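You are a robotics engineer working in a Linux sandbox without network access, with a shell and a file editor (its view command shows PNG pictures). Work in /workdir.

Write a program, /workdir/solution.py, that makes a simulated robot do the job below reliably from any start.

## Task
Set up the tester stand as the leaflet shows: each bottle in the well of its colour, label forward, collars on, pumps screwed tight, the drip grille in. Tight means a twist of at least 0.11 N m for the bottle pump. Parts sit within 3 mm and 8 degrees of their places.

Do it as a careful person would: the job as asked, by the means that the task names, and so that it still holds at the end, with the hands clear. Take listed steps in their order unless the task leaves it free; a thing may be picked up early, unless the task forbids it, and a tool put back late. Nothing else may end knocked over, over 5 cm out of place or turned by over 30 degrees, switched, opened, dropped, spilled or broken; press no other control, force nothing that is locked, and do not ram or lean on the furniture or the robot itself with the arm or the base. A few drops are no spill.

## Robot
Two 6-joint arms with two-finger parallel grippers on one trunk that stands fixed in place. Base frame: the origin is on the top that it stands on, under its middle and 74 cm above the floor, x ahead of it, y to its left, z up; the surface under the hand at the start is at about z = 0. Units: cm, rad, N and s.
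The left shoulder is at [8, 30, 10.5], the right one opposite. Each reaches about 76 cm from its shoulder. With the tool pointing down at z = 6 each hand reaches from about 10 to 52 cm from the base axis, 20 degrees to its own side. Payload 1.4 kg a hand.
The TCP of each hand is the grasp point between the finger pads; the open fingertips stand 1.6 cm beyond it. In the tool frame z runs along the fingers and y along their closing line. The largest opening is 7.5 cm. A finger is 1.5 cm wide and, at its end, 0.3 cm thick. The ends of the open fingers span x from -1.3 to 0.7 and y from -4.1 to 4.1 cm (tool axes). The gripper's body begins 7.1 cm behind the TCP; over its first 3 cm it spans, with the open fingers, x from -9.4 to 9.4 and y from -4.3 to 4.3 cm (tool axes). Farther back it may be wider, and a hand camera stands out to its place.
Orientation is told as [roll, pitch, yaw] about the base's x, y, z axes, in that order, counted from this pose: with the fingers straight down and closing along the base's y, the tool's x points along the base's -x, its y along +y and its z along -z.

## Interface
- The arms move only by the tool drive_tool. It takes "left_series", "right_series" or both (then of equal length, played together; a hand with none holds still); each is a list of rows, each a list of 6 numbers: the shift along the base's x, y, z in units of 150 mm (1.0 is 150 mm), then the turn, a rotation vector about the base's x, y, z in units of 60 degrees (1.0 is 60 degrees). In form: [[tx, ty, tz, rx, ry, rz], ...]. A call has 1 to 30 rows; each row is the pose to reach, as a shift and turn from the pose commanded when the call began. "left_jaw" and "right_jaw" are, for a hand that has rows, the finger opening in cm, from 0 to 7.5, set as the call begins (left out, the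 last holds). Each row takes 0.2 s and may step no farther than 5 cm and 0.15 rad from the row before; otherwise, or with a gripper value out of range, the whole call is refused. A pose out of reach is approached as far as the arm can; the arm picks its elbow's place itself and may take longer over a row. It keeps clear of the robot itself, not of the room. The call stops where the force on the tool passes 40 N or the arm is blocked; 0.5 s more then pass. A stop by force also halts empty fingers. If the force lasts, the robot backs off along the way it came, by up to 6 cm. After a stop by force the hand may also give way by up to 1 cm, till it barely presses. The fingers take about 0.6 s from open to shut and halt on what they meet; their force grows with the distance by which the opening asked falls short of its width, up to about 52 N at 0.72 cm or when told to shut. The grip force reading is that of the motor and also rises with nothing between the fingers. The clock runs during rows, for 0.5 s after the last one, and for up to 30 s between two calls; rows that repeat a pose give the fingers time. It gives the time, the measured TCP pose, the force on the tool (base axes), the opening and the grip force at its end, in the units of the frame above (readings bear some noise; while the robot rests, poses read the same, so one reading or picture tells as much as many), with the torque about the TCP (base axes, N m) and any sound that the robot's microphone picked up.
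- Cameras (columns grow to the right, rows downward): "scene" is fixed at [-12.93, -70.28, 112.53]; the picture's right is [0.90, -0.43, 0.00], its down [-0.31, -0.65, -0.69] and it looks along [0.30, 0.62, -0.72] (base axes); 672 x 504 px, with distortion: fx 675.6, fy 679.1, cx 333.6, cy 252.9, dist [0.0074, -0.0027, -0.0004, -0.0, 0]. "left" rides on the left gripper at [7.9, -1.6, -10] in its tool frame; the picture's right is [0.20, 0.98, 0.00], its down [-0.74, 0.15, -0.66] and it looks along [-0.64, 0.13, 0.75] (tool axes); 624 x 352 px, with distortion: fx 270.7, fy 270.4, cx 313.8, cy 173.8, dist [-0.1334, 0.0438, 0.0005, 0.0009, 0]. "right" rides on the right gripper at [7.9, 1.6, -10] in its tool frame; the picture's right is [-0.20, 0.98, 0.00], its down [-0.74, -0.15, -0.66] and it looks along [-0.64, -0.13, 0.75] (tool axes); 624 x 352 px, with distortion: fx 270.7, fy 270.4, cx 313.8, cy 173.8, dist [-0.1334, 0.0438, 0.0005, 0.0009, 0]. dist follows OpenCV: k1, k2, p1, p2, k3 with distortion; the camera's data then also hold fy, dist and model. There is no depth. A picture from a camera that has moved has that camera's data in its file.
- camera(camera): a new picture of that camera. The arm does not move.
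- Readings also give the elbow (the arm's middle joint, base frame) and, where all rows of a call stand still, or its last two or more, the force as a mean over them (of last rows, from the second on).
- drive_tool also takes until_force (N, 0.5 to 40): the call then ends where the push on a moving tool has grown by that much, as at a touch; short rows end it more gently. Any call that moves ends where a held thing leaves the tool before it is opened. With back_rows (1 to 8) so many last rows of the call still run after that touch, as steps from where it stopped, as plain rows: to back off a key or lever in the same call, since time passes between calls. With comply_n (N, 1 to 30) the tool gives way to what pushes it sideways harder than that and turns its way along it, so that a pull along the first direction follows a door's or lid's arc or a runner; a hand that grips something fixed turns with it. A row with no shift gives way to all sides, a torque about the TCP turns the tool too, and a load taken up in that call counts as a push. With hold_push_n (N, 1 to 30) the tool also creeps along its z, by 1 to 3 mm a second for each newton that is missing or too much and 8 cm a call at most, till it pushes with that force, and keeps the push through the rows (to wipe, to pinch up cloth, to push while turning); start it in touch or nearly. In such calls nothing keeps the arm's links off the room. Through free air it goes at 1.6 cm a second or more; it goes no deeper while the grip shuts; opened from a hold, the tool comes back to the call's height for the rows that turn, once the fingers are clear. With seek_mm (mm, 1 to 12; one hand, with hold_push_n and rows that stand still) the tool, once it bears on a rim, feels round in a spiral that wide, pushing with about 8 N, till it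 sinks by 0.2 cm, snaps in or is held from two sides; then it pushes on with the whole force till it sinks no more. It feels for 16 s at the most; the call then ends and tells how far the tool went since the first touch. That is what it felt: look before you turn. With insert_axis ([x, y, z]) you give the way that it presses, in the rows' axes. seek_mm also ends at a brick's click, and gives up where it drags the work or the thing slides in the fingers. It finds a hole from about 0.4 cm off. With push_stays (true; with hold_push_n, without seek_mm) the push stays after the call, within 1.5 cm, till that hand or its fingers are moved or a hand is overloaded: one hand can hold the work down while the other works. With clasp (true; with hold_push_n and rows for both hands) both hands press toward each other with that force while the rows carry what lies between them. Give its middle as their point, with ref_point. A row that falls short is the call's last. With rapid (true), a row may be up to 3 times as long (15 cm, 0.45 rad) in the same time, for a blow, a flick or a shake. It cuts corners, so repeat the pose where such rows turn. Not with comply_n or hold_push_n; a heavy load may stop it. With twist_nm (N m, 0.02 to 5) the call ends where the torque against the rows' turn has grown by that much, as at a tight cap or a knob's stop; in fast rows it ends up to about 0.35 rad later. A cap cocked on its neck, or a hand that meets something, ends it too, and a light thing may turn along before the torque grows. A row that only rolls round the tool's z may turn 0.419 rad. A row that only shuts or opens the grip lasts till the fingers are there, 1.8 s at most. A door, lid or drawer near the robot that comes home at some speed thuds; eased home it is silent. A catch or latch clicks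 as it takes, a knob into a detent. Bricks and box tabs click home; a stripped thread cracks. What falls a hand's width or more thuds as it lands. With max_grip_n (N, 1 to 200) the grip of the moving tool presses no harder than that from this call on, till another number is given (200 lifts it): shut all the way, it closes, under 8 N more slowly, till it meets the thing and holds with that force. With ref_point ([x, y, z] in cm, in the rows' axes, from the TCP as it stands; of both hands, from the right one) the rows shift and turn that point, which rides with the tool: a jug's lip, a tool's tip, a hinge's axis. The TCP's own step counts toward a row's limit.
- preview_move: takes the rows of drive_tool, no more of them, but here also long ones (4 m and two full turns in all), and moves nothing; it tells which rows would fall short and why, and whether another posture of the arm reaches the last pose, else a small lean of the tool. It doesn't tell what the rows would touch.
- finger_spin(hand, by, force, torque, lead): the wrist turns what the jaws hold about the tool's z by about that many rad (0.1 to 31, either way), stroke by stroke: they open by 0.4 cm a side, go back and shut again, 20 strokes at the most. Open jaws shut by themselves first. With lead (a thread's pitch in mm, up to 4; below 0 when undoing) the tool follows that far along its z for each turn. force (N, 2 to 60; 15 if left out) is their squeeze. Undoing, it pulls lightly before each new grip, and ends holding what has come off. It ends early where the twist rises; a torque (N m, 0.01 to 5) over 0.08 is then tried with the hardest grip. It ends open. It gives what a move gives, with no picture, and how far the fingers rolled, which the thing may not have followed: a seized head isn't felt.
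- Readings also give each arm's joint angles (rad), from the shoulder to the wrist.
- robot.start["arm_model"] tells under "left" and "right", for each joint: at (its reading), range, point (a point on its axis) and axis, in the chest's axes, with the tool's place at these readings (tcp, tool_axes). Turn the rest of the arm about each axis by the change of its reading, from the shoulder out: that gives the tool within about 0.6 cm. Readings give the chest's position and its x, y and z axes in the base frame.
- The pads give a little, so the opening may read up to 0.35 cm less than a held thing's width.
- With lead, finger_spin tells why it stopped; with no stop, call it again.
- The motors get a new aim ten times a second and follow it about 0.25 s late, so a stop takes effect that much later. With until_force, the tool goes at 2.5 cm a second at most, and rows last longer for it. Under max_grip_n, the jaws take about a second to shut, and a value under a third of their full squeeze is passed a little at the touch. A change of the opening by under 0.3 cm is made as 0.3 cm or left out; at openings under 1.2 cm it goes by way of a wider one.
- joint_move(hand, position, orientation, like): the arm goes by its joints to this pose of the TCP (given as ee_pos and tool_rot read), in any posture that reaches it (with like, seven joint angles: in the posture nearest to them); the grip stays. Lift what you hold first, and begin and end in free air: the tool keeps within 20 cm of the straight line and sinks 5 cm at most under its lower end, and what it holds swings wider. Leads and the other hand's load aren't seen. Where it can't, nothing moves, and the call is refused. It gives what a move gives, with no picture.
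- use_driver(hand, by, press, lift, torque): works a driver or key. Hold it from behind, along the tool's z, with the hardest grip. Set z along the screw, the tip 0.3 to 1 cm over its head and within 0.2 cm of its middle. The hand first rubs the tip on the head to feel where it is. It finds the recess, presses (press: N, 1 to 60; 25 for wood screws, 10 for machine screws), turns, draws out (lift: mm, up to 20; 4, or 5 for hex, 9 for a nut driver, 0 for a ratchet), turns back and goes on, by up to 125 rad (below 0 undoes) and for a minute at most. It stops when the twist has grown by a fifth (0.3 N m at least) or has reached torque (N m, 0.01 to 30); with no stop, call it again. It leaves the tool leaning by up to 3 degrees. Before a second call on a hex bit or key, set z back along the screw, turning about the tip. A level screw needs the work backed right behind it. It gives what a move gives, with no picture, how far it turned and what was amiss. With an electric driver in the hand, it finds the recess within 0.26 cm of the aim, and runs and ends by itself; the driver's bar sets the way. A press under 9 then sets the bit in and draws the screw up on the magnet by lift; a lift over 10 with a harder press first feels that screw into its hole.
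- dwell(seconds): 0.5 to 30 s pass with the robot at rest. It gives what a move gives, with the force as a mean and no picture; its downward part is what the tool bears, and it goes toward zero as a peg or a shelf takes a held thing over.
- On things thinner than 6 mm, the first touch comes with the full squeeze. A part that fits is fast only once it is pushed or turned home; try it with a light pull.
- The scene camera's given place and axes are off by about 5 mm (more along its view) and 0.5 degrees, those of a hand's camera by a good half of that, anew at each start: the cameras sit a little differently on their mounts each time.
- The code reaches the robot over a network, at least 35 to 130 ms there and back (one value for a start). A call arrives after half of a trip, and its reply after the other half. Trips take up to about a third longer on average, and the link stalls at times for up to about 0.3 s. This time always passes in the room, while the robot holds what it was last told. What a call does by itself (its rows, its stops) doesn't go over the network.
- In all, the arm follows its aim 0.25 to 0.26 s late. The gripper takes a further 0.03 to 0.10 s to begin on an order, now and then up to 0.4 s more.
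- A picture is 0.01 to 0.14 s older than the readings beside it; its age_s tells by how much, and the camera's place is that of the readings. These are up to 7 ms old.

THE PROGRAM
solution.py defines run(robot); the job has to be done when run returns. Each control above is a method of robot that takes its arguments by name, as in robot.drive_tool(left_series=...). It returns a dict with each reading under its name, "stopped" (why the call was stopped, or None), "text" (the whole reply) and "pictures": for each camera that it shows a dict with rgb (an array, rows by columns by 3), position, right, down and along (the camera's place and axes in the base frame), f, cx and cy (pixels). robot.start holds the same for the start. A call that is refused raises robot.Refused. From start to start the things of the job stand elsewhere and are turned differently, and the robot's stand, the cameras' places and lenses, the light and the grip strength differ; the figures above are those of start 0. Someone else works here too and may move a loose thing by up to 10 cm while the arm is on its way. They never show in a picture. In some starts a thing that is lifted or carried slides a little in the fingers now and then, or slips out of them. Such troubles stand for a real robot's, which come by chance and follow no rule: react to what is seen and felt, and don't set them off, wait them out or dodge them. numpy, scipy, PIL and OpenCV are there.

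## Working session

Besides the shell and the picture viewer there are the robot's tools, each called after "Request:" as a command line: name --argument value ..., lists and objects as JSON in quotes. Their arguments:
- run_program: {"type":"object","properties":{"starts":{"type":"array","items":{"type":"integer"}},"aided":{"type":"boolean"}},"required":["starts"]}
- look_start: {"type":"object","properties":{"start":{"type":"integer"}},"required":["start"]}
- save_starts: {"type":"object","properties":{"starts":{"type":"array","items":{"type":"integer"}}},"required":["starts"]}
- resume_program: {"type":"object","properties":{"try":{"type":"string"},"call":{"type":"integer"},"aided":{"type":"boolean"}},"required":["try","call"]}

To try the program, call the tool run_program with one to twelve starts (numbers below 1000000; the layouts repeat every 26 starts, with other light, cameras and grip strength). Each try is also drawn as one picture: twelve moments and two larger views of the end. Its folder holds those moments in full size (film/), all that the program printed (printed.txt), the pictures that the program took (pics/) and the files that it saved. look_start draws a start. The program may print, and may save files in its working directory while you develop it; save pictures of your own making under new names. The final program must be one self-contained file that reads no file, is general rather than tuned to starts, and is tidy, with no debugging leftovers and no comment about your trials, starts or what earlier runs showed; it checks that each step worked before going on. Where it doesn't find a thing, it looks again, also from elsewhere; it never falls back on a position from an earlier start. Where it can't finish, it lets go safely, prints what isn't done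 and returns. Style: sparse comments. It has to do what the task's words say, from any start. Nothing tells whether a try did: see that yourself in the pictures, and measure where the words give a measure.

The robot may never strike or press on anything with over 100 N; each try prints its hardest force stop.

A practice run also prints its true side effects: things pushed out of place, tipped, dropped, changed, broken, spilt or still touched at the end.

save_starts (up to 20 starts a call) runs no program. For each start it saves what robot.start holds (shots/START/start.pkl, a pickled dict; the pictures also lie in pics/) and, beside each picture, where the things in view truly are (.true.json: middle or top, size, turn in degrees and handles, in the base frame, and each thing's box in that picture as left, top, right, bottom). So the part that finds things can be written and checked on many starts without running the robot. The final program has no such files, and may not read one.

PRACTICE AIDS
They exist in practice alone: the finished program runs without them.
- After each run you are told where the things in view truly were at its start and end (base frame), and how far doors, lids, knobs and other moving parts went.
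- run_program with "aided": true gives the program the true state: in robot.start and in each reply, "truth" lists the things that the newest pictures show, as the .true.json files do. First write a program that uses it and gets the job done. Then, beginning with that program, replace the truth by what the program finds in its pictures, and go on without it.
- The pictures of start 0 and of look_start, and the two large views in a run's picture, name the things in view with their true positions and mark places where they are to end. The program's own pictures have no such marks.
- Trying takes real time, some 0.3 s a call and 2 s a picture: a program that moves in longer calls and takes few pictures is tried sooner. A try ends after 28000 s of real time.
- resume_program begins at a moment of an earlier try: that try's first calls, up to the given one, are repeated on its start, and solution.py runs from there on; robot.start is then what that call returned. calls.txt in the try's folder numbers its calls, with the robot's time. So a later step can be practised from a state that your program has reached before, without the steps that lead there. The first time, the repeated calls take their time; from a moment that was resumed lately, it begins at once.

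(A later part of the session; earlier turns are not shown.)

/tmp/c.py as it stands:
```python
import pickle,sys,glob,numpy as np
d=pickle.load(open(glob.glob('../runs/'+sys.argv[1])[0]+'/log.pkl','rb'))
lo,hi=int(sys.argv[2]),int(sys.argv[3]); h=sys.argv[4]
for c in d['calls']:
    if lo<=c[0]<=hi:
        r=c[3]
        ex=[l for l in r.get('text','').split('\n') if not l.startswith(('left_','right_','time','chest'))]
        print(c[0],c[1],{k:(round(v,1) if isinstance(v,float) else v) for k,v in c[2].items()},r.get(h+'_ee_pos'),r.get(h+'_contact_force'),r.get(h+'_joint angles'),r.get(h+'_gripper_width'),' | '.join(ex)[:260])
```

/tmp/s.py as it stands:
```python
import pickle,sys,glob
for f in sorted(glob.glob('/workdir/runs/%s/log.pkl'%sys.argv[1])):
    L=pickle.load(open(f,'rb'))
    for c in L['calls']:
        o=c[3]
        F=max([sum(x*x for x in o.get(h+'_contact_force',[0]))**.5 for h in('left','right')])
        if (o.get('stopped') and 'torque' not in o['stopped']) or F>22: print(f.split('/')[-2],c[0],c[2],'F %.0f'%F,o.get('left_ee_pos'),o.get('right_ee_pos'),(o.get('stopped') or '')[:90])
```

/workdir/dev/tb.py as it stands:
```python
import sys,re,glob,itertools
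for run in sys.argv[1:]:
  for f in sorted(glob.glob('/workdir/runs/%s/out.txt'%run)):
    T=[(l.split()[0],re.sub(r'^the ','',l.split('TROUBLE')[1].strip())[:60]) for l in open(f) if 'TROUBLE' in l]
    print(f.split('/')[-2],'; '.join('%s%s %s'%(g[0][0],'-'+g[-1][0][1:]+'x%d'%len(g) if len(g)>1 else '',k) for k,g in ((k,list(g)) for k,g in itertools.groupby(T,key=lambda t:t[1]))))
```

Request:
run_program --starts '[3019,3045,3025,3026,3027,3028,3030,3031,3033,3034,3035,3036]' --aided true

```text
start 3019: the program ran to its end; ended at 1810 s after 999 calls; force stops 0; side effects: none; picture: runs/045_start3019/film.png
truly, at the start (base frame, cm): blue tester bottle middle [12.8, 16.7, 5.7], turned -115.0 degrees; tester collar middle [9.2, 9.6, 0.5], turned -22.0 degrees; orange tester bottle middle [32.2, 12.6, 5.7], turned 130.0 degrees; tester collar middle [50.8, -4.5, 0.5], turned 164.0 degrees; green tester bottle middle [8.4, -4.2, 5.7], turned -100.0 degrees; tester collar middle [54.7, -15.8, 0.5], turned 23.0 degrees; pink tester bottle middle [24.2, 23.5, 5.7], turned 126.0 degrees; tester collar middle [35.6, -24.3, 0.5], turned 151.0 degrees; drip grille middle [-13.0, 18.4, 0.7], turned -31.0 degrees; bottle pump middle [33.4, -35.4, 1.5], turned -131.0 degrees; bottle pump middle [42.0, 9.5, 1.3], turned 27.0 degrees; bottle pump middle [35.5, -26.3, 2.6], turned -122.0 degrees; bottle pump middle [40.9, 7.3, 1.9], turned -172.0 degrees; leaflet middle [49.7, 19.0, 13.3], turned -49.0 degrees; sealed cotton pads carton middle [14.8, 60.1, 4.5], turned -44.0 degrees
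truly, at the end (base frame, cm): blue tester bottle middle [22.1, 8.3, 6.5], turned -47.0 degrees; tester collar middle [22.0, 8.3, 10.3], turned -11.0 degrees; orange tester bottle middle [27.8, 2.6, 6.5], turned -47.0 degrees; tester collar middle [33.7, -3.2, 10.3], turned 149.0 degrees; green tester bottle middle [33.7, -3.3, 6.5], turned -47.0 degrees; tester collar middle [27.9, 2.6, 10.3], turned -163.0 degrees; pink tester bottle middle [39.5, -9.0, 6.5], turned -46.0 degrees; tester collar middle [39.5, -9.0, 10.3], turned -149.0 degrees; drip grille middle [26.4, -4.8, 3.3], turned -45.0 degrees; bottle pump middle [21.8, 9.0, 9.3], turned -157.0 degrees; bottle pump middle [33.4, -2.6, 9.3], turned -159.0 degrees; bottle pump middle [39.0, -8.5, 9.3], turned -137.0 degrees; bottle pump middle [28.2, 1.9, 9.3], turned 33.0 degrees; sealed cotton pads carton middle [14.8, 60.1, 4.5], turned -44.0 degrees
The tester stand is set up. troubles 14 crash 0 t 1810 wall 1833 cpu 267

start 3045: the program ran to its end; ended at 1569 s after 878 calls; force stops 0; side effects: none; picture: runs/045_start3045/film.png
truly, at the start (base frame, cm): blue tester bottle middle [12.8, 16.7, 5.7], turned -115.0 degrees; tester collar middle [9.2, 9.6, 0.5], turned -22.0 degrees; orange tester bottle middle [32.2, 12.6, 5.7], turned 130.0 degrees; tester collar middle [50.8, -4.5, 0.5], turned 164.0 degrees; green tester bottle middle [8.4, -4.2, 5.7], turned -100.0 degrees; tester collar middle [54.7, -15.8, 0.5], turned 23.0 degrees; pink tester bottle middle [24.2, 23.5, 5.7], turned 126.0 degrees; tester collar middle [35.6, -24.3, 0.5], turned 151.0 degrees; drip grille middle [-13.0, 18.4, 0.7], turned -31.0 degrees; bottle pump middle [33.4, -35.4, 1.5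], turned -131.0 degrees; bottle pump middle [42.0, 9.5, 1.3], turned 27.0 degrees; bottle pump middle [35.5, -26.3, 2.6], turned -122.0 degrees; bottle pump middle [40.9, 7.3, 1.9], turned -172.0 degrees; leaflet middle [49.7, 19.0, 13.3], turned -49.0 degrees
truly, at the end (base frame, cm): blue tester bottle middle [22.1, 8.3, 6.5], turned -47.0 degrees; tester collar middle [22.0, 8.3, 10.3], turned -10.0 degrees; orange tester bottle middle [27.9, 2.5, 6.5], turned -47.0 degrees; tester collar middle [33.7, -3.3, 10.3], turned 148.0 degrees; green tester bottle middle [33.7, -3.3, 6.5], turned -47.0 degrees; tester collar middle [27.9, 2.6, 10.3], turned -163.0 degrees; pink tester bottle middle [39.5, -9.0, 6.5], turned -47.0 degrees; tester collar middle [39.4, -9.1, 10.3], turned 165.0 degrees; drip grille middle [26.3, -4.7, 3.3], turned 135.0 degrees; bottle pump middle [21.8, 9.0, 9.3], turned -154.0 degrees; bottle pump middle [33.8, -2.5, 9.3], turned 173.0 degrees; bottle pump middle [39.7, -8.4, 9.3], turned 157.0 degrees; bottle pump middle [28.1, 3.2, 9.3], turned 161.0 degrees
The tester stand is set up. troubles 8 crash 0 t 1568 wall 1773 cpu 257

start 3025: the program ran to its end; ended at 1187 s after 704 calls; force stops 0; side effects: none; picture: runs/045_start3025/film.png
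truly, at the start (base frame, cm): blue tester bottle middle [33.7, 31.7, 5.7], turned -121.0 degrees; tester collar middle [48.5, -11.7, 0.5], turned -79.0 degrees; orange tester bottle middle [46.2, 11.2, 5.7], turned -59.0 degrees; tester collar middle [45.2, -1.2, 0.5], turned -32.0 degrees; green tester bottle middle [32.2, 11.3, 5.7], turned 102.0 degrees; tester collar middle [38.4, -35.5, 0.5], turned 78.0 degrees; pink tester bottle middle [42.1, -9.4, 5.7], turned -98.0 degrees; tester collar middle [18.3, -35.8, 0.5], turned -6.0 degrees; drip grille middle [18.3, 10.6, 0.7], turned 68.0 degrees; bottle pump middle [21.3, -24.1, 1.5], turned 149.0 degrees; bottle pump middle [23.2, -35.4, 1.5], turned -142.0 degrees; bottle pump middle [47.2, -47.3, 1.5], turned -63.0 degrees; bottle pump middle [32.0, -39.2, 1.9], turned -63.0 degrees; leaflet middle [63.7, -26.1, 13.3], turned -90.0 degrees; sealed cotton pads carton middle [68.0, 37.0, 4.5], turned -89.0 degrees
truly, at the end (base frame, cm): blue tester bottle middle [36.5, -4.7, 6.5], turned -92.0 degrees; tester collar middle [36.5, -4.8, 10.3], turned -80.0 degrees; orange tester bottle middle [36.5, -12.9, 6.5], turned -92.0 degrees; tester collar middle [36.5, -21.1, 10.3], turned -64.0 degrees; green tester bottle middle [36.5, -21.1, 6.5], turned -92.0 degrees; tester collar middle [36.6, -29.3, 10.3], turned -175.0 degrees; pink tester bottle middle [36.5, -29.3, 6.5], turned -92.0 degrees; tester collar middle [36.6, -12.9, 10.3], turned 7.0 degrees; drip grille middle [30.2, -16.9, 3.3], turned 90.0 degrees; bottle pump middle [36.6, -4.0, 9.3], turned 172.0 degrees; bottle pump middle [36.4, -28.6, 9.3], turned -174.0 degrees; bottle pump middle [37.1, -20.6, 9.3], turned 130.0 degrees;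 bottle pump middle [36.7, -12.2, 9.3], turned 165.0 degrees
The tester stand is set up. troubles 2 crash 0 t 1187 wall 1320 cpu 128

start 3026: the program ran to its end; ended at 1375 s after 783 calls; force stops 0; side effects: none; picture: runs/045_start3026/film.png
truly, at the start (base frame, cm): blue tester bottle middle [50.1, 31.3, 5.7], turned -146.0 degrees; tester collar middle [30.4, 47.3, 0.5], turned -12.0 degrees; orange tester bottle middle [50.9, 52.4, 5.7], turned 79.0 degrees; tester collar middle [13.7, 10.7, 0.5], turned 0.0 degrees; green tester bottle middle [30.2, 34.5, 5.7], turned -65.0 degrees; tester collar middle [43.6, -5.9, 0.5], turned -47.0 degrees; pink tester bottle middle [43.0, 0.9, 5.7], turned 81.0 degrees; tester collar middle [41.1, -12.3, 0.5], turned -89.0 degrees; drip grille middle [17.6, 39.2, 0.7], turned 79.0 degrees; bottle pump middle [15.8, -20.4, 1.5], turned -10.0 degrees; bottle pump middle [36.2, -21.5, 1.5], turned -14.0 degrees; bottle pump middle [22.3, -7.5, 1.6], turned 11.0 degrees; bottle pump middle [31.3, -12.5, 1.5], turned 73.0 degrees; leaflet middle [59.1, -5.5, 13.3], turned -94.0 degrees; sealed cotton pads carton middle [63.0, 62.0, 4.5], turned -89.0 degrees
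truly, at the end (base frame, cm): blue tester bottle middle [31.5, 20.3, 6.5], turned -92.0 degrees; tester collar middle [31.5, 3.9, 10.3], turned -174.0 degrees; orange tester bottle middle [31.5, 12.1, 6.5], turned -92.0 degrees; tester collar middle [31.5, 12.1, 10.3], turned 25.0 degrees; green tester bottle middle [31.5, 3.9, 6.5], turned -92.0 degrees; tester collar middle [31.6, 20.3, 10.3], turned -50.0 degrees; pink tester bottle middle [31.5, -4.3, 6.5], turned -92.0 degrees; tester collar middle [31.5, -4.3, 10.3], turned -33.0 degrees; drip grille middle [25.2, 8.0, 3.3], turned -90.0 degrees; bottle pump middle [31.8, 4.6, 9.3], turned 153.0 degrees; bottle pump middle [32.0, 12.7, 9.3], turned 141.0 degrees; bottle pump middle [32.2, 20.4, 9.3], turned 98.0 degrees; bottle pump middle [32.2, -4.1, 9.3], turned 110.0 degrees; detangler middle [12.5, -85.5, 4.0], turned -80.0 degrees
The tester stand is set up. troubles 6 crash 0 t 1374 wall 1568 cpu 236

start 3027: the program ran to its end; ended at 1406 s after 864 calls; force stops 0; side effects: none; picture: runs/045_start3027/film.png
truly, at the start (base frame, cm): blue tester bottle middle [43.8, 2.5, 5.7], turned 125.0 degrees; orange tester bottle middle [43.5, 29.5, 5.7], turned -80.0 degrees; tester collar middle [37.4, 6.1, 0.5], turned 79.0 degrees; green tester bottle middle [50.7, 34.4, 5.7], turned 2.0 degrees; tester collar middle [20.4, -27.2, 0.5], turned -145.0 degrees; pink tester bottle middle [34.9, 18.7, 5.7], turned 80.0 degrees; tester collar middle [43.5, -7.2, 0.5], turned 141.0 degrees; drip grille middle [21.8, 34.6, 0.7], turned 94.0 degrees; bottle pump middle [31.3, -25.3, 1.5], turned 94.0 degrees; bottle pump middle [44.1, -8.6, 4.0], turned -169.0 degrees;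 bottle pump middle [14.4, -8.1, 1.5], turned 46.0 degrees; bottle pump middle [42.6, -27.6, 1.5], turned -44.0 degrees; sealed cotton pads carton middle [63.0, 47.0, 4.5], turned -89.0 degrees; leaflet middle [59.6, -6.1, 13.3], turned -88.0 degrees
truly, at the end (base frame, cm): blue tester bottle middle [31.5, 5.3, 6.5], turned -92.0 degrees; tester collar middle [31.5, -2.9, 10.3], turned -110.0 degrees; orange tester bottle middle [31.5, -2.9, 6.5], turned -92.0 degrees; tester collar middle [31.5, -19.2, 10.3], turned 93.0 degrees; green tester bottle middle [31.5, -11.1, 6.5], turned -92.0 degrees; tester collar middle [31.5, -11.1, 10.3], turned 1.0 degrees; pink tester bottle middle [31.5, -19.3, 6.5], turned -92.0 degrees; tester collar middle [31.4, 5.4, 10.3], turned -90.0 degrees; drip grille middle [25.2, -7.0, 3.3], turned -90.0 degrees; bottle pump middle [32.0, -18.8, 9.3], turned 131.0 degrees; bottle pump middle [32.0, -10.5, 9.3], turned 137.0 degrees; bottle pump middle [31.4, 6.0, 9.3], turned -174.0 degrees; bottle pump middle [31.5, -2.2, 9.3], turned 176.0 degrees; sealed cotton pads carton middle [63.0, 47.0, 4.5], turned -89.0 degrees
The tester stand is set up. troubles 5 crash 0 t 1406 wall 1530 cpu 157

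start 3028: the program ran to its end; ended at 1263 s after 835 calls; force stops 0; side effects: none; picture: runs/045_start3028/film.png
truly, at the start (base frame, cm): blue tester bottle middle [26.3, 9.1, 5.7], turned 9.0 degrees; tester collar middle [46.7, -5.6, 0.5], turned -132.0 degrees; orange tester bottle middle [34.1, 16.1, 5.7], turned -2.0 degrees; tester collar middle [15.5, 8.5, 0.5], turned 62.0 degrees; green tester bottle middle [43.9, 13.7, 5.7], turned -153.0 degrees; tester collar middle [12.8, -52.6, 0.5], turned -56.0 degrees; pink tester bottle middle [14.5, 0.1, 5.7], turned 177.0 degrees; drip grille middle [28.8, 36.7, 0.7], turned 64.0 degrees; bottle pump middle [46.9, -28.5, 1.5], turned 163.0 degrees; bottle pump middle [37.5, -32.5, 1.9], turned 101.0 degrees; bottle pump middle [23.0, -27.1, 1.5], turned 153.0 degrees; bottle pump middle [44.6, -36.3, 1.6], turned -138.0 degrees; leaflet middle [65.9, -22.5, 13.3], turned -89.0 degrees; sealed cotton pads carton middle [68.0, 42.0, 4.5], turned -89.0 degrees
truly, at the end (base frame, cm): blue tester bottle middle [36.5, 0.3, 6.5], turned -91.0 degrees; tester collar middle [36.4, -24.2, 10.3], turned 149.0 degrees; orange tester bottle middle [36.5, -7.9, 6.5], turned -92.0 degrees; tester collar middle [36.5, 0.3, 10.3], turned 31.0 degrees; green tester bottle middle [36.5, -16.1, 6.5], turned -92.0 degrees; tester collar middle [36.5, -7.9, 10.3], turned 109.0 degrees; pink tester bottle middle [36.5, -24.3, 6.5], turned -92.0 degrees; tester collar middle [36.6, -16.1, 10.3], turned -152.0 degrees; drip grille middle [30.3, -12.0, 3.3], turned -90.0 degrees; bottle pump middle [36.7, 1.0, 9.3], turned 160.0 degrees; bottle pump middle [37.0, -23.8, 9.3], turned 131.0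 degrees; bottle pump middle [36.7, -7.2, 9.3], turned 166.0 degrees; bottle pump middle [37.0, -15.5, 9.3], turned 138.0 degrees
The tester stand is set up. troubles 2 crash 0 t 1263 wall 1423 cpu 127

start 3030: the program ran to its end; ended at 1353 s after 852 calls; force stops 0; side effects: none; picture: runs/045_start3030/film.png
truly, at the start (base frame, cm): blue tester bottle middle [51.3, 20.4, 5.7], turned -118.0 degrees; tester collar middle [5.0, -8.5, 0.5], turned -143.0 degrees; orange tester bottle middle [47.9, -4.7, 5.7], turned 147.0 degrees; tester collar middle [41.0, 8.6, 0.5], turned -11.0 degrees; green tester bottle middle [47.5, -17.2, 5.7], turned 94.0 degrees; tester collar middle [21.5, -6.1, 0.5], turned -19.0 degrees; pink tester bottle middle [27.1, 14.2, 5.7], turned 23.0 degrees; tester collar middle [25.4, -59.6, 0.5], turned -170.0 degrees; drip grille middle [26.0, 23.1, 0.7], turned -2.0 degrees; bottle pump middle [18.6, -21.1, 1.5], turned 129.0 degrees; bottle pump middle [26.2, -25.9, 1.5], turned -28.0 degrees; bottle pump middle [48.0, -38.5, 1.5], turned -82.0 degrees; bottle pump middle [16.3, -45.1, 1.5], turned 87.0 degrees; leaflet middle [62.8, -14.7, 13.3], turned -92.0 degrees; sealed cotton pads carton middle [68.0, 37.0, 4.5], turned -89.0 degrees
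truly, at the end (base frame, cm): blue tester bottle middle [36.5, -4.7, 6.5], turned -92.0 degrees; tester collar middle [36.5, -21.1, 10.3], turned 142.0 degrees; orange tester bottle middle [36.5, -12.9, 6.5], turned -92.0 degrees; tester collar middle [36.4, -4.8, 10.3], turned -71.0 degrees; green tester bottle middle [36.5, -21.1, 6.5], turned -92.0 degrees; tester collar middle [36.6, -29.2, 10.3], turned -128.0 degrees; pink tester bottle middle [36.5, -29.3, 6.5], turned -92.0 degrees; tester collar middle [36.5, -12.9, 10.3], turned -112.0 degrees; drip grille middle [30.1, -17.0, 3.3], turned -90.0 degrees; bottle pump middle [36.8, -4.0, 9.3], turned 157.0 degrees; bottle pump middle [36.2, -21.8, 9.3], turned -24.0 degrees; bottle pump middle [37.1, -12.5, 9.3], turned 126.0 degrees; bottle pump middle [36.4, -28.6, 9.3], turned -172.0 degrees
The tester stand is set up. troubles 5 crash 0 t 1352 wall 1505 cpu 163

start 3031: the program ran to its end; ended at 1158 s after 747 calls; force stops 0; side effects: none; picture: runs/045_start3031/film.png
truly, at the start (base frame, cm): blue tester bottle middle [55.1, 0.2, 5.7], turned -8.0 degrees; tester collar middle [28.3, 3.0, 0.5], turned 94.0 degrees; orange tester bottle middle [36.2, 8.6, 5.7], turned -50.0 degrees; tester collar middle [45.6, -36.6, 0.5], turned -95.0 degrees; green tester bottle middle [44.7, 21.1, 5.7], turned 137.0 degrees; tester collar middle [47.2, -16.7, 0.5], turned -84.0 degrees; pink tester bottle middle [13.0, 4.5, 5.7], turned -72.0 degrees; tester collar middle [10.2, -3.3, 0.5], turned 156.0 degrees; drip grille middle [20.5, 12.9, 0.7], turned -84.0 degrees; bottle pump middle [20.4, -44.8, 1.5], turned -11.0 degrees; bottle pump middle [17.3, -27.4, 1.5],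 turned -28.0 degrees; bottle pump middle [13.1, -40.4, 1.5], turned 5.0 degrees; bottle pump middle [46.1, -23.8, 1.5], turned -32.0 degrees; leaflet middle [62.6, -26.8, 13.3], turned -86.0 degrees; sealed cotton pads carton middle [68.0, 37.0, 4.5], turned -89.0 degrees
truly, at the end (base frame, cm): blue tester bottle middle [36.5, -4.7, 6.5], turned -92.0 degrees; tester collar middle [36.6, -21.1, 10.3], turned 17.0 degrees; orange tester bottle middle [36.5, -12.9, 6.5], turned -92.0 degrees; tester collar middle [36.5, -13.0, 10.3], turned -83.0 degrees; green tester bottle middle [36.5, -21.1, 6.5], turned -92.0 degrees; tester collar middle [36.4, -4.6, 10.3], turned -92.0 degrees; pink tester bottle middle [36.5, -29.3, 6.5], turned -92.0 degrees; tester collar middle [36.5, -29.3, 10.3], turned 58.0 degrees; drip grille middle [30.2, -16.9, 3.3], turned -90.0 degrees; bottle pump middle [37.0, -12.3, 9.3], turned 140.0 degrees; bottle pump middle [36.4, -28.6, 9.3], turned -171.0 degrees; bottle pump middle [36.8, -4.0, 9.3], turned 156.0 degrees; bottle pump middle [36.2, -20.4, 9.3], turned -159.0 degrees; small mirror middle [45.5, 77.8, 4.7], turned -110.0 degrees
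The tester stand is set up. troubles 3 crash 0 t 1157 wall 1280 cpu 115

start 3033: the program ran to its end; ended at 1055 s after 650 calls; force stops 0; side effects: none; picture: runs/045_start3033/film.png
truly, at the start (base frame, cm): blue tester bottle middle [47.5, 3.2, 5.7], turned 152.0 degrees; tester collar middle [43.6, -26.8, 0.5], turned -59.0 degrees; orange tester bottle middle [36.9, -2.3, 5.7], turned -136.0 degrees; tester collar middle [46.1, -35.2, 0.5], turned 109.0 degrees; green tester bottle middle [31.3, 10.3, 5.7], turned 39.0 degrees; tester collar middle [46.5, -41.2, 0.5], turned 18.0 degrees; pink tester bottle middle [12.5, -13.7, 5.7], turned 4.0 degrees; tester collar middle [6.9, -62.6, 0.5], turned 143.0 degrees; drip grille middle [21.0, 4.9, 0.7], turned -87.0 degrees; bottle pump middle [20.6, -37.0, 1.5], turned 142.0 degrees; bottle pump middle [23.5, -46.3, 1.5], turned 162.0 degrees; bottle pump middle [39.9, -51.2, 1.5], turned -133.0 degrees; bottle pump middle [20.9, -62.4, 1.5], turned -43.0 degrees; leaflet middle [62.8, -25.8, 13.3], turned -90.0 degrees; sealed cotton pads carton middle [68.0, 27.0, 4.5], turned -89.0 degrees; sealed tint gloves carton middle [68.0, 55.0, 4.5], turned -82.0 degrees
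truly, at the end (base frame, cm): blue tester bottle middle [36.5, -14.7, 6.5], turned -92.0 degrees; tester collar middle [36.5, -22.8, 10.3], turned -105.0 degrees; orange tester bottle middle [36.5, -22.9, 6.5], turned -92.0 degrees; tester collar middle [36.5, -31.1, 10.3], turned 33.0 degrees; green tester bottle middle [36.5, -31.1, 6.5], turned -92.0 degrees; tester collar middle [36.5, -39.3, 10.3], turned 30.0 degrees; pink tester bottle middle [36.5, -39.3, 6.5], turned -92.0 degrees; tester collar middle [36.6, -14.7, 10.3], turned -39.0 degrees; drip grille middle [30.2, -27.0, 3.3], turned -90.0 degrees; bottle pump middle [36.6, -38.6, 9.3], turned 169.0 degrees; bottle pump middle [36.8, -22.2, 9.3], turned 158.0 degrees; bottle pump middle [36.4, -30.4, 9.3], turned -170.0 degrees; bottle pump middle [36.8, -14.0, 9.3], turned 156.0 degrees
The tester stand is set up. troubles 2 crash 0 t 1055 wall 1188 cpu 119

start 3034: the program ran to its end; ended at 1129 s after 679 calls; force stops 0; side effects: none; picture: runs/045_start3034/film.png
truly, at the start (base frame, cm): blue tester bottle middle [49.0, 32.6, 5.7], turned -17.0 degrees; tester collar middle [19.8, 27.5, 0.5], turned -150.0 degrees; orange tester bottle middle [46.8, 62.6, 5.7], turned 145.0 degrees; tester collar middle [21.8, 42.5, 0.5], turned 40.0 degrees; green tester bottle middle [47.2, 44.9, 5.7], turned 48.0 degrees; tester collar middle [39.1, 1.1, 0.5], turned 53.0 degrees; pink tester bottle middle [32.2, 63.8, 5.7], turned 115.0 degrees; tester collar middle [50.8, -3.9, 0.5], turned -154.0 degrees; drip grille middle [16.2, 58.4, 0.7], turned 140.0 degrees; bottle pump middle [22.3, 14.2, 1.5], turned 153.0 degrees; bottle pump middle [50.0, 14.2, 1.6],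 turned -4.0 degrees; bottle pump middle [19.5, -21.1, 1.5], turned 173.0 degrees; bottle pump middle [47.5, -3.5, 1.5], turned -8.0 degrees
truly, at the end (base frame, cm): blue tester bottle middle [36.5, 35.3, 6.5], turned -92.0 degrees; tester collar middle [36.5, 35.3, 10.3], turned 44.0 degrees; orange tester bottle middle [36.5, 27.1, 6.5], turned -92.0 degrees; tester collar middle [36.5, 10.7, 10.3], turned -42.0 degrees; green tester bottle middle [36.5, 18.9, 6.5], turned -92.0 degrees; tester collar middle [36.5, 27.2, 10.3], turned 167.0 degrees; pink tester bottle middle [36.5, 10.7, 6.5], turned -92.0 degrees; tester collar middle [36.6, 19.0, 10.3], turned -52.0 degrees; drip grille middle [30.1, 23.0, 3.3], turned 90.0 degrees; bottle pump middle [36.6, 19.6, 9.3], turned 172.0 degrees; bottle pump middle [36.2, 34.6, 9.3], turned -26.0 degrees; bottle pump middle [36.3, 27.8, 9.3], turned -162.0 degrees; bottle pump middle [36.4, 11.4, 9.3], turned -172.0 degrees; detangler middle [17.5, -70.5, 4.0], turned -80.0 degrees; gift tray middle [31.5, -75.0, 1.8], turned -90.0 degrees; bath foam middle [9.5, -75.5, 4.0], turned -85.0 degrees
The tester stand is set up. troubles 0 crash 0 t 1128 wall 1212 cpu 100

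start 3035: the program ran to its end; ended at 1197 s after 762 calls; force stops 0; side effects: none; picture: runs/045_start3035/film.png
truly, at the start (base frame, cm): blue tester bottle middle [60.7, 24.9, 5.7], turned -84.0 degrees; tester collar middle [45.2, 17.6, 0.5], turned 62.0 degrees; orange tester bottle middle [14.2, 21.0, 5.7], turned -169.0 degrees; tester collar middle [46.6, 0.3, 0.5], turned 73.0 degrees; green tester bottle middle [31.5, 19.6, 5.7], turned -44.0 degrees; tester collar middle [42.0, -28.8, 0.5], turned -134.0 degrees; pink tester bottle middle [46.0, 25.0, 5.7], turned 141.0 degrees; drip grille middle [21.7, 20.4, 0.7], turned 86.0 degrees; bottle pump middle [23.7, -11.2, 1.5], turned -169.0 degrees; bottle pump middle [19.9, -18.6, 1.5], turned 135.0 degrees; bottle pump middle [16.2, -36.5, 1.5], turned 72.0 degrees; bottle pump middle [46.4, -30.5, 1.5], turned 1.0 degrees; leaflet middle [64.5, -7.0, 13.3], turned -88.0 degrees; sealed cotton pads carton middle [68.0, 47.0, 4.5], turned -89.0 degrees
truly, at the end (base frame, cm): blue tester bottle middle [36.5, 5.3, 6.5], turned -92.0 degrees; tester collar middle [36.5, 5.3, 10.3], turned 0.0 degrees; orange tester bottle middle [36.5, -2.9, 6.5], turned -92.0 degrees; tester collar middle [36.5, -3.0, 10.3], turned 85.0 degrees; green tester bottle middle [36.5, -11.1, 6.5], turned -92.0 degrees; tester collar middle [36.5, -11.1, 10.3], turned -75.0 degrees; pink tester bottle middle [36.5, -19.3, 6.5], turned -92.0 degrees; tester collar middle [36.6, -19.3, 10.3], turned -57.0 degrees; drip grille middle [30.3, -7.0, 3.3], turned 90.0 degrees; bottle pump middle [36.6, -2.2, 9.3], turned 171.0 degrees; bottle pump middle [36.6, -10.4, 9.3], turned 170.0 degrees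; bottle pump middle [37.0, -18.7, 9.3], turned 142.0 degrees; bottle pump middle [36.6, 6.0, 9.3], turned 172.0 degrees
The tester stand is set up. troubles 1 crash 0 t 1196 wall 1337 cpu 128

start 3036: the program ran to its end; ended at 1273 s after 719 calls; force stops 1, the hardest at 40 N; side effects: none; picture: runs/045_start3036/film.png
truly, at the start (base frame, cm): blue tester bottle middle [46.8, 26.8, 5.7], turned 148.0 degrees; tester collar middle [13.6, 20.3, 0.5], turned 26.0 degrees; orange tester bottle middle [28.9, 39.6, 5.7], turned 109.0 degrees; tester collar middle [43.1, 9.7, 0.5], turned -99.0 degrees; green tester bottle middle [45.5, 18.4, 5.7], turned -38.0 degrees; tester collar middle [31.0, -8.0, 0.5], turned -31.0 degrees; pink tester bottle middle [24.7, 58.3, 5.7], turned 6.0 degrees; tester collar middle [14.7, 12.6, 0.5], turned 172.0 degrees; drip grille middle [14.1, 39.7, 0.7], turned -90.0 degrees; bottle pump middle [17.7, 0.0, 1.5], turned -104.0 degrees; bottle pump middle [47.1, 16.8, 1.6], turned -14.0 degrees; bottle pump middle [48.7, -2.5, 1.5], turned 128.0 degrees; bottle pump middle [14.1, -13.5, 1.5], turned 76.0 degrees; leaflet middle [64.5, 9.6, 13.3], turned -95.0 degrees
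truly, at the end (base frame, cm): blue tester bottle middle [36.5, 25.3, 6.5], turned -92.0 degrees; tester collar middle [36.6, 17.2, 10.3], turned 113.0 degrees; orange tester bottle middle [36.5, 17.1, 6.5], turned -92.0 degrees; tester collar middle [36.6, 0.7, 10.3], turned -103.0 degrees; green tester bottle middle [36.5, 8.9, 6.5], turned -92.0 degrees; tester collar middle [36.6, 9.0, 10.3], turned -18.0 degrees; pink tester bottle middle [36.5, 0.7, 6.5], turned -92.0 degrees; tester collar middle [36.5, 25.3, 10.3], turned -73.0 degrees; drip grille middle [30.2, 13.0, 3.3], turned -90.0 degrees; bottle pump middle [37.2, 25.6, 9.3], turned 110.0 degrees; bottle pump middle [35.9, 0.3, 9.3], turned -56.0 degrees; bottle pump middle [36.9, 16.5, 9.3], turned 29.0 degrees; bottle pump middle [36.6, 9.6, 9.3], turned 172.0 degrees; detangler middle [17.5, -80.5, 4.0], turned -80.0 degrees; gift tray middle [31.5, -85.0, 1.8], turned -90.0 degrees; bath foam middle [9.5, -85.5, 4.0], turned -85.0 degrees
The tester stand is set up. troubles 7 crash 0 t 1272 wall 1458 cpu 192
```

```bash
cd /workdir/dev; python tb.py '045_*' | cut -c1-260; python /tmp/s.py '045_*' | cut -c1-220 | head -30
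```

```text
045_start3019 #87 grille is not seen where it was; #117-157x2 grille is not in its seat; #167 grille has slid in the fingers; #247 orange bottle has slid in the fingers; #451 collar can't be taken as planned; #469 no collar can be taken; #517 right arm was sto
045_start3025 #56 grille is not seen where it was; #274 no collar can be taken
045_start3026 #357 pump can't be taken as planned; #467 no pump can be taken; #490 pump is not seen where it was; #572 left hand doesn't get to the pump; #575 pump is not seen where it was; #604 left hand doesn't get to the pump
045_start3027 #190 pink bottle has slid in the fingers; #373 no collar can be taken; #394 collar is not seen where it was; #646 pump is not seen where it was; #752 no pump can be taken
045_start3028 #53 grille is not seen where it was; #90 grille is not in its seat
045_start3030 #183 left hand doesn't get to the green bottle; #578 pump can't be taken as planned; #706 left hand doesn't get to the pump; #711 pump can't be taken as planned; #726 fingers closed to 0.0 cm on the pump
045_start3031 #193 green bottle has slid in the fingers; #235 right arm was stopped in row 7 (right hand): the held thing ; #548 pump can't be taken as planned
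045_start3033 #54 grille is not seen where it was; #555 no pump can be taken
045_start3034 
045_start3035 #668 no pump can be taken
045_start3036 #222 left fingers were stopped; #227-276x2 collar can't be taken as planned; #496 pump lies otherwise than it seemed; #499 left arm can't reach so far; #610 no pump can be taken; #629 pump is not seen where it was
045_start3045 #78 grille is not seen where it was; #210 green bottle has its label on the other side; #358 collar can't be taken as planned; #520 right arm was stopped in row 1 (right hand): the held thing ; #632 no pump can be taken; #635 pump lies otherwise 
045_start3019 517 {} F 2 [5.53, 54.81, 21.15] [27.35, -13.05, 9.47] stopped in row 9 (right hand): the held thing left the tool; the commanded pose is now the
045_start3031 235 {} F 1 [23.08, 47.5, 21.6] [25.88, -8.91, 10.98] stopped in row 7 (right hand): the held thing left the tool; the commanded pose is now the
045_start3036 222 {'max_grip_n': 45, 'left_jaw': 0.0} F 1 [30.86, -7.47, 2.3] [24.07, -47.45, 22.4] stopped in row 1 (left hand): the force on the tool passed its limit at 40 N (the readings
045_start3045 520 {} F 2 [5.31, 54.38, 21.41] [31.9, -37.26, 5.95] stopped in row 1 (right hand): the held thing left the tool; the commanded pose is now the
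```

```bash
cd /workdir/dev; cat pa.py pb.py
```

```text
# ---------------------------------------------------------------- screwing the pumps down

YAW_STEP, LEANS, WIDE = 5 * DEG, np.arange(0, 46, 5) * DEG, 7.3
# the grip in N, the rad a row, and the twist in N m that ends the stroke
Stroke = namedtuple("Stroke", "squeeze pace twist")
RUNNING, TIGHTENING, UNDOING = Stroke(25, 0.11, 0.15), Stroke(45, 0.035, 0.25), Stroke(45, 0.07, 0.3)


def over_head(pump, yaws, leans, lift=0.0):
    """Tool poses that have the pump's head between the pads, from above."""
    yaws, leans = np.broadcast_arrays(np.atleast_1d(yaws), leans)
    return shifted(pinching(leaning(yaws, leans), 0 * yaws, 2.35 + lift), point(pump.pose, 3 * EZ) - 3 * EZ)


def heading(arm, thing):
    """The tool's yaw, counted on from the way that the arm points."""
    return outward(arm, thing) + wrap(math.atan2(-arm.tool[0, 1], arm.tool[1, 1]) - outward(arm, thing))


class Fitter(Hands):
    def see_pump(self, arm, pump, bottle, rolled=0.0):
        """Looks at a pump on its bottle, after the fingers have rolled that far, and counts how far it has been wound."""
        picture, before = self.look(arm.hand, bottle), yaw_of(pump.pose)
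        pump.pose = levelled(bottle.pose @ pose((Pump.REST - 0.3) * EZ), pump.pose @ flat(0, 0, rolled))

        def fit():
            return Fit(pump.draw, pump.pose, [picture], (0.3, 0.3, 0.4, 0.02, 0.02, 0.02), (10, 6, 3, 2),
                       covers=self.covers(pump))

        rough = fit()
        if rough.quality > 0.3:
            pump.pose = rough.pose @ flat(0, 0, spout_turn(picture, rough.pose, set(self.of_kind(Pump)) - {pump}))
        surplus = wrap(yaw_of(pump.pose) - before - 0.92 * rolled)
        pump.wound -= 0.92 * rolled + surplus * (abs(surplus) < 0.7)
        if rough.quality <= 0.3:
            raise Trouble("the pump is not seen on its bottle")
        pump.pose = levelled(fit().pose, pump.pose)

    def room_round(self, arm, pump, bottle, q):
        return self.room(arm, pump, bottle, alone=True).clearance(q, gripper_balls(arm.hand, WIDE))

    def stroke_for(self, arm, pump, bottle, turn):
        """The most of that turn that one stroke can give, the fingers clear of the spout: turn, first yaw, lean."""
        middle = outward(arm, pump)
        leans, yaws = grid(LEANS, middle - np.sign(turn) * np.arange(-28, 29) * YAW_STEP).T
        tools = over_head(pump, yaws, leans)
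        q, margin = arm.solve(np.array([tools, shifted(tools, 0.6 * EZ)]))
        free = margin.min(0) > 0.04
        free[free] = self.room_round(arm, pump, bottle, q[0, free]) > 0.25
        free = free.reshape(len(LEANS), -1)
        runs = np.zeros(free.shape)
        for k in range(1, runs.shape[1]):
            runs[:, k] = (runs[:, k - 1] + YAW_STEP) * free[:, k] * free[:, k - 1]
        gaps = pump.spout_gaps(inv(pump.pose) @ tools, 2.7)
        lengths = np.minimum(runs.ravel(), min(abs(turn), 3.3)) * (gaps > 0.25)
        k = np.argmax((lengths > 0) + lengths - 0.5 * leans + 0.3 * np.minimum(gaps, 0.6)
                      - 0.02 * np.abs(yaws - middle + 0.5 * np.sign(turn) * lengths))
        return np.sign(turn) * lengths[k], yaws[k], leans[k]

    def straddle(self, arm, pump, bottle, yaw, lean):
        """Brings the open fingers round the pump's head, at that yaw and lean."""
        if norm(point(arm.tool, PADS) - point(pump.pose, 3 * EZ)) < 1.5:
            now = np.array([heading(arm, pump), angle_between(arm.tool[:3, 2], -EZ)])
            shares = np.linspace(0, 1, 3 + int(norm((yaw, lean) - now) / 0.13))[1:]
            tools = over_head(pump, *(now + np.outer(shares, (yaw, lean) - now)).T, 0.3 * (shares < 1))
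            path, margin = arm.solve(inv(arm.error) @ tools)
            if margin.min() > 0 and self.room_round(arm, pump, bottle, path).min() > 0:
                return arm.follow(path)
            self.back_off(arm, 3)
        q, margin = arm.solve(over_head(pump, yaw, lean + np.arange(5) * 0.12, 2.6))
        self.go(arm, q[np.minimum(margin, self.room_round(arm, pump, bottle, q) / 4).clip(max=0.06).argmax()], WIDE)
        self.see_pump(arm, pump, bottle)
        arm.line(over_head(pump, yaw, lean)[0], 4)

    def turn_pump(self, arm, pump, bottle, turn, stroke):
        """Gives the pump one stroke of at most that turn; tells whether the twist ended it."""
        turn, yaw, lean = self.stroke_for(arm, pump, bottle, turn)
        if not turn:
            raise Trouble(f"the {arm.hand} hand can't turn the pump")
        self.straddle(arm, pump, bottle, yaw, lean)
        self.see_pump(arm, pump, bottle)
        if pump.spout_gaps(inv(pump.pose) @ over_head(pump, yaw, lean), 2.7)[0] < 0.05:
            return False
        arm.settle(over_head(pump, yaw, lean)[0], 0.2)
        arm.jaws(0, stroke.squeeze)
        axis, stopped = point(pump.pose, 3 * EZ), None
        if abs(arm.width - 2.7) < 0.3:
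            tools = [shifted(turned(arm.tool, angle * EZ, axis), max(angle / (1 if turn < 0 else 20), -0.3) * EZ)
                     for angle in np.linspace(0, turn, 2 + int(abs(turn) / stroke.pace))[1:]]
            stopped = arm.send(arm.lead(arm.solve(inv(arm.error) @ np.array(tools))[0])[0], twist_nm=stroke.twist)
        rolled, held = heading(arm, pump) - yaw, abs(arm.width - 2.7) < 0.3
        arm.let_go(WIDE)
        self.see_pump(arm, pump, bottle, rolled)
        return held and "torque" in (stopped or "")

    def screw(self, pump, bottle):
        """Runs the pump down its thread and tightens it; one that binds early is turned back, to be begun anew."""
        arm = max(self.arms.values(), key=lambda arm: np.dot(self.stroke_for(arm, pump, bottle, -PI), (-1, 0, -1))
                  - 0.4 * arm.parked + self.random.uniform(0, pump.failures))
        stops = 0
        for _ in range(24):
            left = Pump.THREAD - pump.wound
            firm = abs(left) < 0.6 or (stops > 0 and (left < 0.3 * Pump.THREAD or pump.begun_anew))
            turn = 0.9 if firm else left - 0.3 if left > 0 else PI
            stopped = self.turn_pump(arm, pump, bottle, -turn, TIGHTENING if firm else RUNNING)
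            stops = stops + 1 if stopped else 0
            pump.tight = firm and stops > (1 if abs(Pump.THREAD - pump.wound) < 0.3 else 3)
            if pump.tight or stops > 3 or pump.wound > Pump.THREAD + 3 * PI:
                break
        for _ in range(5 if stops > 3 and not pump.tight else 0):
            if pump.wound > 0.3:
                self.turn_pump(arm, pump, bottle, pump.wound, UNDOING)
            pump.begun_anew = True
        self.back_off(arm, 3)
        if pump.wound > Pump.THREAD + 3 * PI and not pump.tight:
            pump.seated, pump.wound = False, 0.0
        if not pump.tight:
            raise Trouble("the pump doesn't run down its thread")


# ---------------------------------------------------------------- the job

ORDER = Grille, Bottle, Collar, Pump
COUNTS = {Grille: 1, Bottle: 4, Collar: 4, Pump: 4}
PATIENCE = 40


class Job(Fitter):
    subject = None

    def bottle_under(self, place):
        return min(self.seated(Bottle), key=lambda bottle: norm((bottle.pose - place)[:2, 3]))

    def seats(self, thing):
        """The thing's places in the finished stand that are still empty."""
        if isinstance(thing, Grille):
            places = hinge(2, np.array([0, PI]), Stand.TROUGH)
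        elif isinstance(thing, Bottle):
            places = pose(Stand.WELLS[[self.stand.colours.index(thing.colour)]])
        else:
            taken = [point(inv(self.stand.pose), other.centre) for other in self.seated(type(thing))]
            height = Pump.REST if isinstance(thing, Pump) else Bottle.SHOULDER
            places = np.concatenate([hinge(2, np.arange(24) * PI / 12, well + height * EZ)
                                     for well in Stand.WELLS if all(abs(other[0] - well[0]) > 3 for other in taken)])
        return self.stand.pose @ places

    def due(self):
        """The kind of thing that the leaflet wants next."""
        return next((kind for kind in ORDER if len(self.seated(kind)) < COUNTS[kind]), None)

    def move_for(self, thing):
        return self.plan(thing, self.seats(thing), aside=not (thing.ready and isinstance(thing, self.due())))

    def in_the_way(self, thing):
        """The loose things that hinder the move that there would be without them."""
        everything, others = self.things, self.loose(thing)
        self.things = [other for other in everything if other not in others]
        try:
            move = self.move_for(thing)
        finally:
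            self.things = everything
        places = np.r_[[thing.pose], self.seats(thing)[::6] if isinstance(thing, self.due()) else [thing.pose]]
        thing.hindered = True
        near = [other for other in others if self.gaps(thing, places, [other]).min() < 0.4]
        return near + (self.brushed(move, 1.5) if move else [])

    def choose(self):
        """The cheapest move for a thing that is due, else for a thing that is in its way."""
        things = [thing for thing in self.loose() if isinstance(thing, self.due()) and thing.sure]
        tried, cramped = list(things), []
        while things:
            moves = sorted(filter(None, map(self.move_for, things)), key=lambda move: move.cost)
            for move in moves:
                if not (move.thing.stuck and self.brushed(move, 0.8)):
                    return move
            cramped += moves
            hindering = [other for thing in things for other in self.in_the_way(thing)]
            things = [other for other in self.loose(*tried) if other.sure and other in hindering]
            tried += things
        if cramped:
            return cramped[0]
        for thing in tried:
            thing.failures, thing.stuck = thing.failures + 1, thing.stuck + 1
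            if thing.stuck % 3 == 0:
                thing.tried = []
                self.doubt(thing)
        return None

    def in_seat(self, thing, picture):
        """Whether the picture shows the thing in the seat that its pose names, and where it is; None if it isn't seen."""
        seat, covers = thing.pose, self.covers(thing)
        starts = [align_grille(picture, seat) if isinstance(thing, Grille) else seat]
        if not isinstance(thing, Grille):
            starts += [nudged(seat, np.r_[0, 0, thing.GATES[-1].entry, tilt]) for tilt in circle(0.15, 0, 4)]
        fits = [fit_thing(thing, picture, [start], (0.4, 0.4, 0.5, 0.1, 0.1, 0.1), 0.6, covers, start) for start in starts]
        fit = max(fits, key=lambda fit: fit.support * (1.15 if fit is fits[0] else 1))
        marks = thing.skin[thing.skin[:, 2] >= 0]
        off = carry(fit.pose, marks) - carry(levelled(seat, fit.pose) if isinstance(thing, (Collar, Pump)) else seat, marks)
        if fit.quality < thing.FAINT or fit.support < 6:
            return None, seat
        return bool(np.abs(off[:, 2]).max() < thing.PROUD and norm(off[:, :2].mean(0)) < thing.ASTRAY), fit.pose

    def confirm(self, thing, picture=None):
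        """Tells whether the thing is in its seat, looking from elsewhere too in doubt; else notes where it is."""
        bottle = self.bottle_under(thing.pose) if isinstance(thing, (Collar, Pump)) else None
        marks = carry(thing.pose, thing.skin[thing.skin[:, 2] >= 0][::3] * 1.2) + 0.4 * EZ
        thing.seated, visited, found = True, [], []
        for _ in range(3):
            if picture is None:
                arm, q = self.best_view(self.arms.values(), marks, lambda scales, _: np.minimum(scales, 14) ** 2, visited)
                visited.append(q)
                self.go(arm, q, 7.5)
                picture = self.look(arm.hand, bottle)
            seated, place = self.in_seat(thing, picture)
            if seated and isinstance(thing, Pump):
                turn = spout_turn(picture, place, set(self.of_kind(Pump)) - {thing})
                thing.pose = levelled(thing.pose, place @ flat(0, 0, turn))
            if seated:
                return True
            picture = None
            found += [place] * (seated is not None)
            if len(found) == 2:
                break
        if found:
            thing.pose, thing.seated = found[-1], False
        else:
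            self.doubt(thing)
        return False

    def deliver(self, thing):
        arm = self.holder(thing)
        move = self.move_for(thing) if arm.setbacks < 3 else None
        move = move or self.plan(thing, self.seats(thing), aside=True)
        if arm.setbacks > (20 if move else 12):
            return self.set_down(arm)
        if not move:
            raise Trouble(f"there is no place for the {thing} as it is held")
        on_bottle = move.final and isinstance(thing, (Collar, Pump))
        bottle = self.bottle_under(self.stand.pose @ move.target) if on_bottle else None
        picture = self.put(move, bottle)
        if not move.final:
            if thing not in self.notice(picture) or not thing.ready:
                self.doubt(thing)
        elif not self.confirm(thing, picture):
            raise Trouble(f"the {thing} is not in its seat")

    def undone(self):
        counts = {f"{kind.__name__.lower()}(s) not in place": COUNTS[kind] - len(self.seated(kind)) for kind in ORDER}
        counts["pump(s) not tight"] = sum(not pump.tight for pump in self.seated(Pump))
        return {what: count for what, count in counts.items() if count}

    def step(self):
        """Puts down the thing that is held, or screws down a pump, or takes the next thing."""
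        self.subject = next((arm.load for arm in self.arms.values() if arm.load), None)
        if self.subject:
            return self.deliver(self.subject)
        self.subject = next((pump for pump in self.seated(Pump) if not pump.tight), None)
        if self.subject:
            return self.screw(self.subject, self.bottle_under(self.subject.pose))
        due = self.due()
        if any(kind in (Bottle, due) for kind, _ in self.missing()):
            self.park_both()
            self.notice(self.look("scene"))
            self.search(Bottle, due, pictures=6)
        move = self.choose()
        if move:
            self.subject = move.thing
            return self.pick(move)
        self.subject = next((t for t in self.loose() if isinstance(t, due) and t.sure and t.remote), None)
        if self.subject:
            return self.rake(self.subject)
        self.look_again()
        raise Trouble(f"no {due.__name__.lower()} can be taken")

    def park_both(self):
        for arm in sorted(self.arms.values(), key=lambda arm: arm.parked):
            self.park(arm)

    def look_again(self):
        """Looks for what is missing, in the empty seats too; where no picture is clear, the likeliest find counts."""
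        kind = self.due()
        for thing in self.things:
            thing.merit *= 1 if thing.sure else 0.4
        self.search(*ORDER, pictures=8)
        for thing in sorted(self.of_kind(kind), key=lambda thing: -thing.merit):
            thing.sure = thing.sure or (thing.merit > 2.5 and (kind, thing.colour) in self.missing())
        for colour in [colour for other, colour in self.missing() if other is kind]:
            for place in self.seats(kind(np.eye(4), colour))[::24]:
                thing = kind(place, colour)
                if (kind, colour) in self.missing() and self.confirm(thing):
                    thing.sure, thing.merit = True, 10.0
                    self.things.append(thing)

    def regain(self, arm):
        """The load has slipped: what still hangs in the fingers is to be put down near by, what is gone looked for."""
        thing, pads = arm.load, point(arm.tool, PADS)
        if arm.width < 0.6 or (isinstance(thing, Bottle) and pads[2] < Bottle.MOUTH + 1):
            thing.pose = flat(*pads[:2]) @ thing.rests()[0]
            self.doubt(thing)
            return self.release(arm, 7.5)
        if isinstance(thing, Bottle) and arm.width < 2.5:
            arm.grip = arm.seized = inv(arm.tool) @ flat(*pads[:2], yaw_of(arm.tool @ arm.grip), pads[2] - 10.6)
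        arm.span, arm.sharp, arm.setbacks = arm.width, 1.0, arm.setbacks + 3
        self.see_load(arm, self.look(arm.hand))

    def recover(self, trouble):
        """Takes note of what went wrong, and of what has left the fingers."""
        if self.subject:
            self.subject.failures += 1
            if self.subject.failures % 4 == 0 and self.subject in self.loose():
                self.doubt(self.subject)
        for arm in self.arms.values():
            arm.setbacks += 1
            if arm.load and abs(arm.width - arm.span) > min(0.25, 0.5 * arm.span):
                self.regain(arm)
        if isinstance(trouble, HemmedIn):
            self.edge_away(trouble.arm)

    def attempt(self, action, tries=1):
        """Tells whether the action went through, at one of so many tries."""
        mishaps = Trouble, ValueError, self.robot.Refused
        for _ in range(tries):
            try:
                action()
                return True
            except mishaps as trouble:
                print(trouble)
                with contextlib.suppress(*mishaps):
                    self.recover(trouble)
        return False

    def work(self):
        """Goes on step by step for as long as the job gets nearer to its end."""
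        fewest, patience = math.inf, PATIENCE
        while self.undone() and patience:
            self.attempt(self.step)
            left = sum(self.undone().values()) + COUNTS[Pump] - len(self.seated(Pump))
            fewest, patience = min(left, fewest), PATIENCE if left < fewest else patience - 1

    def review(self):
        """The grille is the one part that nothing holds down."""
        for grille in self.seated(Grille):
            self.confirm(grille)

    def finish(self):
        """Puts down what is still held, takes both hands clear and has a last look at the bottles."""
        for arm in self.arms.values():
            if arm.load:
                arm.setbacks += 3
                self.deliver(arm.load)
        self.park_both()
        picture = self.look("scene")
        for bottle in self.seated(Bottle):
            fit = self.refit(bottle, picture, 2.0)
            if fit and fit.share > 0.5 and fit.quality < 0.25:
                self.confirm(bottle)
        self.park_both()


def run(robot):
    job = Job(robot)
    if job.attempt(job.get_bearings, 2) and job.attempt(job.calibrate_both, 4):
        job.attempt(lambda: job.search(*ORDER), 3)
        job.work()
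        if not job.undone():
            job.attempt(job.review, 2)
            job.work()
        job.attempt(job.finish, 10)
    for what, count in job.undone().items():
        print(f"Not done: {count} {what}")
    if not job.undone():
        print("The tester stand is set up.")
```

```bash
cd /workdir/dev; grep -n -B12 -A12 'fingers were stopped' ../runs/045_start3036/out.txt | cut -c1-200; python /tmp/c.py 045_start3036 217 225 left | cut -c1-260
```

```text
40-#189   sink 0.8 True (-0.05 0.12 0.55|0.3 0.1 -0.0) [0.4, 0.0, 0.9]
41-#190   sink 0.2 True (0.08 0.03 0.29|-0.1 -0.2 -0.1) [1.4, -0.4, 0.8]
42-#193   SEAT collar True (0.12 0.14 0.11|1.8 -0.7 0.5)
43-#193 PICK collar left cost 4.9 lean -10 open 5.9 FINAL [14. 20.  0.] t 300
44-#195   doubt pump [16.  1.  1.]
45-#201   held w 3.45 q 0.94 (0.12 -0.02 0.01|0.0 -0.0 0.0)
46-#201 PUT collar left cost 1.0 lean -10 open 5.8 FINAL t 312
47-#208   hover (0.01 -0.00 -0.13|0.2 -0.2 0.0) S err (0.02 0.08 -0.05|-0.0 0.4 -0.1)
48-#210   sink 0.8 True (-0.08 0.04 0.80|-0.2 -0.0 -0.1) [-0.3, 0.5, 1.6]
49-#211   sink 0.2 True (-0.02 0.10 0.17|-0.3 0.1 -0.5) [-0.7, -0.1, -0.3]
50-#214   SEAT collar True (-0.00 0.01 0.11|-0.4 0.6 -2.1)
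51-#214 PICK collar left cost 7.6 lean 30 open 5.9 FINAL [31. -8.  0.] t 326
52:the left fingers were stopped
53:#222 TROUBLE the left fingers were stopped 
54-#222 PICK collar left cost 7.9 lean -10 open 5.9 FINAL [43. 10. -0.] t 341
55-#223   cleared left 5.9
56-the collar can't be taken as planned
57-#227 TROUBLE the collar can't be taken as planned 
58-#227 PICK collar left cost 13.5 lean 30 open 5.9 FINAL [31. -8.  0.] t 354
59-#229   doubt pump [ 15. -14.   1.]
60-#236   held w 3.46 q 0.78 (0.08 -0.02 0.03|0.0 0.2 0.2)
61-#236 PUT collar left cost 0.4 lean 30 open 5.9 FINAL t 376
62-#250   hover (-0.11 0.05 -0.19|0.3 0.4 0.0) S err (-0.09 -0.03 0.10|-0.2 0.2 0.1)
63-#252   sink 0.8 True (-0.04 0.01 0.57|-0.0 0.0 -0.2) [0.1, -0.4, 0.9]
64-#253   sink 0.2 True (-0.07 -0.01 0.06|0.0 0.1 -0.1) [1.4, -0.7, 1.0]
65-#256   SEAT collar True (-0.14 0.19 0.07|1.2 0.9 -0.3)
217 drive_tool {} [30.69, -6.81, 3.55] [0.3, -2.0, 1.0] [0.976, 0.396, 0.0, 1.752, 0.466, 1.527, -0.117] 5.85 left joints allow a turn about the tool's z of: [1.92, -2.269]
218 camera {'camera': 'left'} None None None None taken
219 drive_tool {} [30.89, -7.2, 2.62] [-2.7, 6.0, 3.9] [0.969, 0.428, 0.0, 1.744, 0.449, 1.499, -0.136] 5.83 left joints allow a turn about the tool's z of: [1.92, -2.269]
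220 drive_tool {} [30.8, -7.22, 2.57] [-3.9, 11.6, 6.8] [0.97, 0.431, 0.0, 1.738, 0.456, 1.501, -0.133] 5.83 left joints allow a turn about the tool's z of: [1.92, -2.094]
221 drive_tool {} [30.76, -7.21, 2.52] [-5.4, 13.4, 10.8] [0.972, 0.433, 0.0, 1.738, 0.456, 1.503, -0.133] 5.83 left joints allow a turn about the tool's z of: [1.92, -2.094]
222 drive_tool {'max_grip_n': 45, 'left_jaw': 0.0} [30.86, -7.47, 2.3] [-0.1, 1.0, -0.4] [0.97, 0.44, 0.0, 1.738, 0.442, 1.497, -0.124] 4.2 left joints allow a turn about the tool's z of: [1.92, -2.269] | stops so far: 1, the hardest at 40 N | stopped in row 1
223 drive_tool {} [35.19, -4.49, 15.18] [-0.6, 1.0, -0.7] [0.819, 0.286, 0.0, 1.475, 0.754, 1.477, 0.15] 4.2 left joints allow a turn about the tool's z of: [2.269, -1.92] | stops so far: 1, the hardest at 40 N
224 drive_tool {'left_jaw': 5.9} [43.4, 10.34, 5.55] [-3.0, 0.4, -0.9] [0.319, 0.803, 0.0, 1.033, 1.407, 1.381, 1.047] 5.9 left joints allow a turn about the tool's z of: [1.047, -0.873] | stops so far: 1, the hardest at 40 N
225 camera {'camera': 'left'} None None None None taken
```

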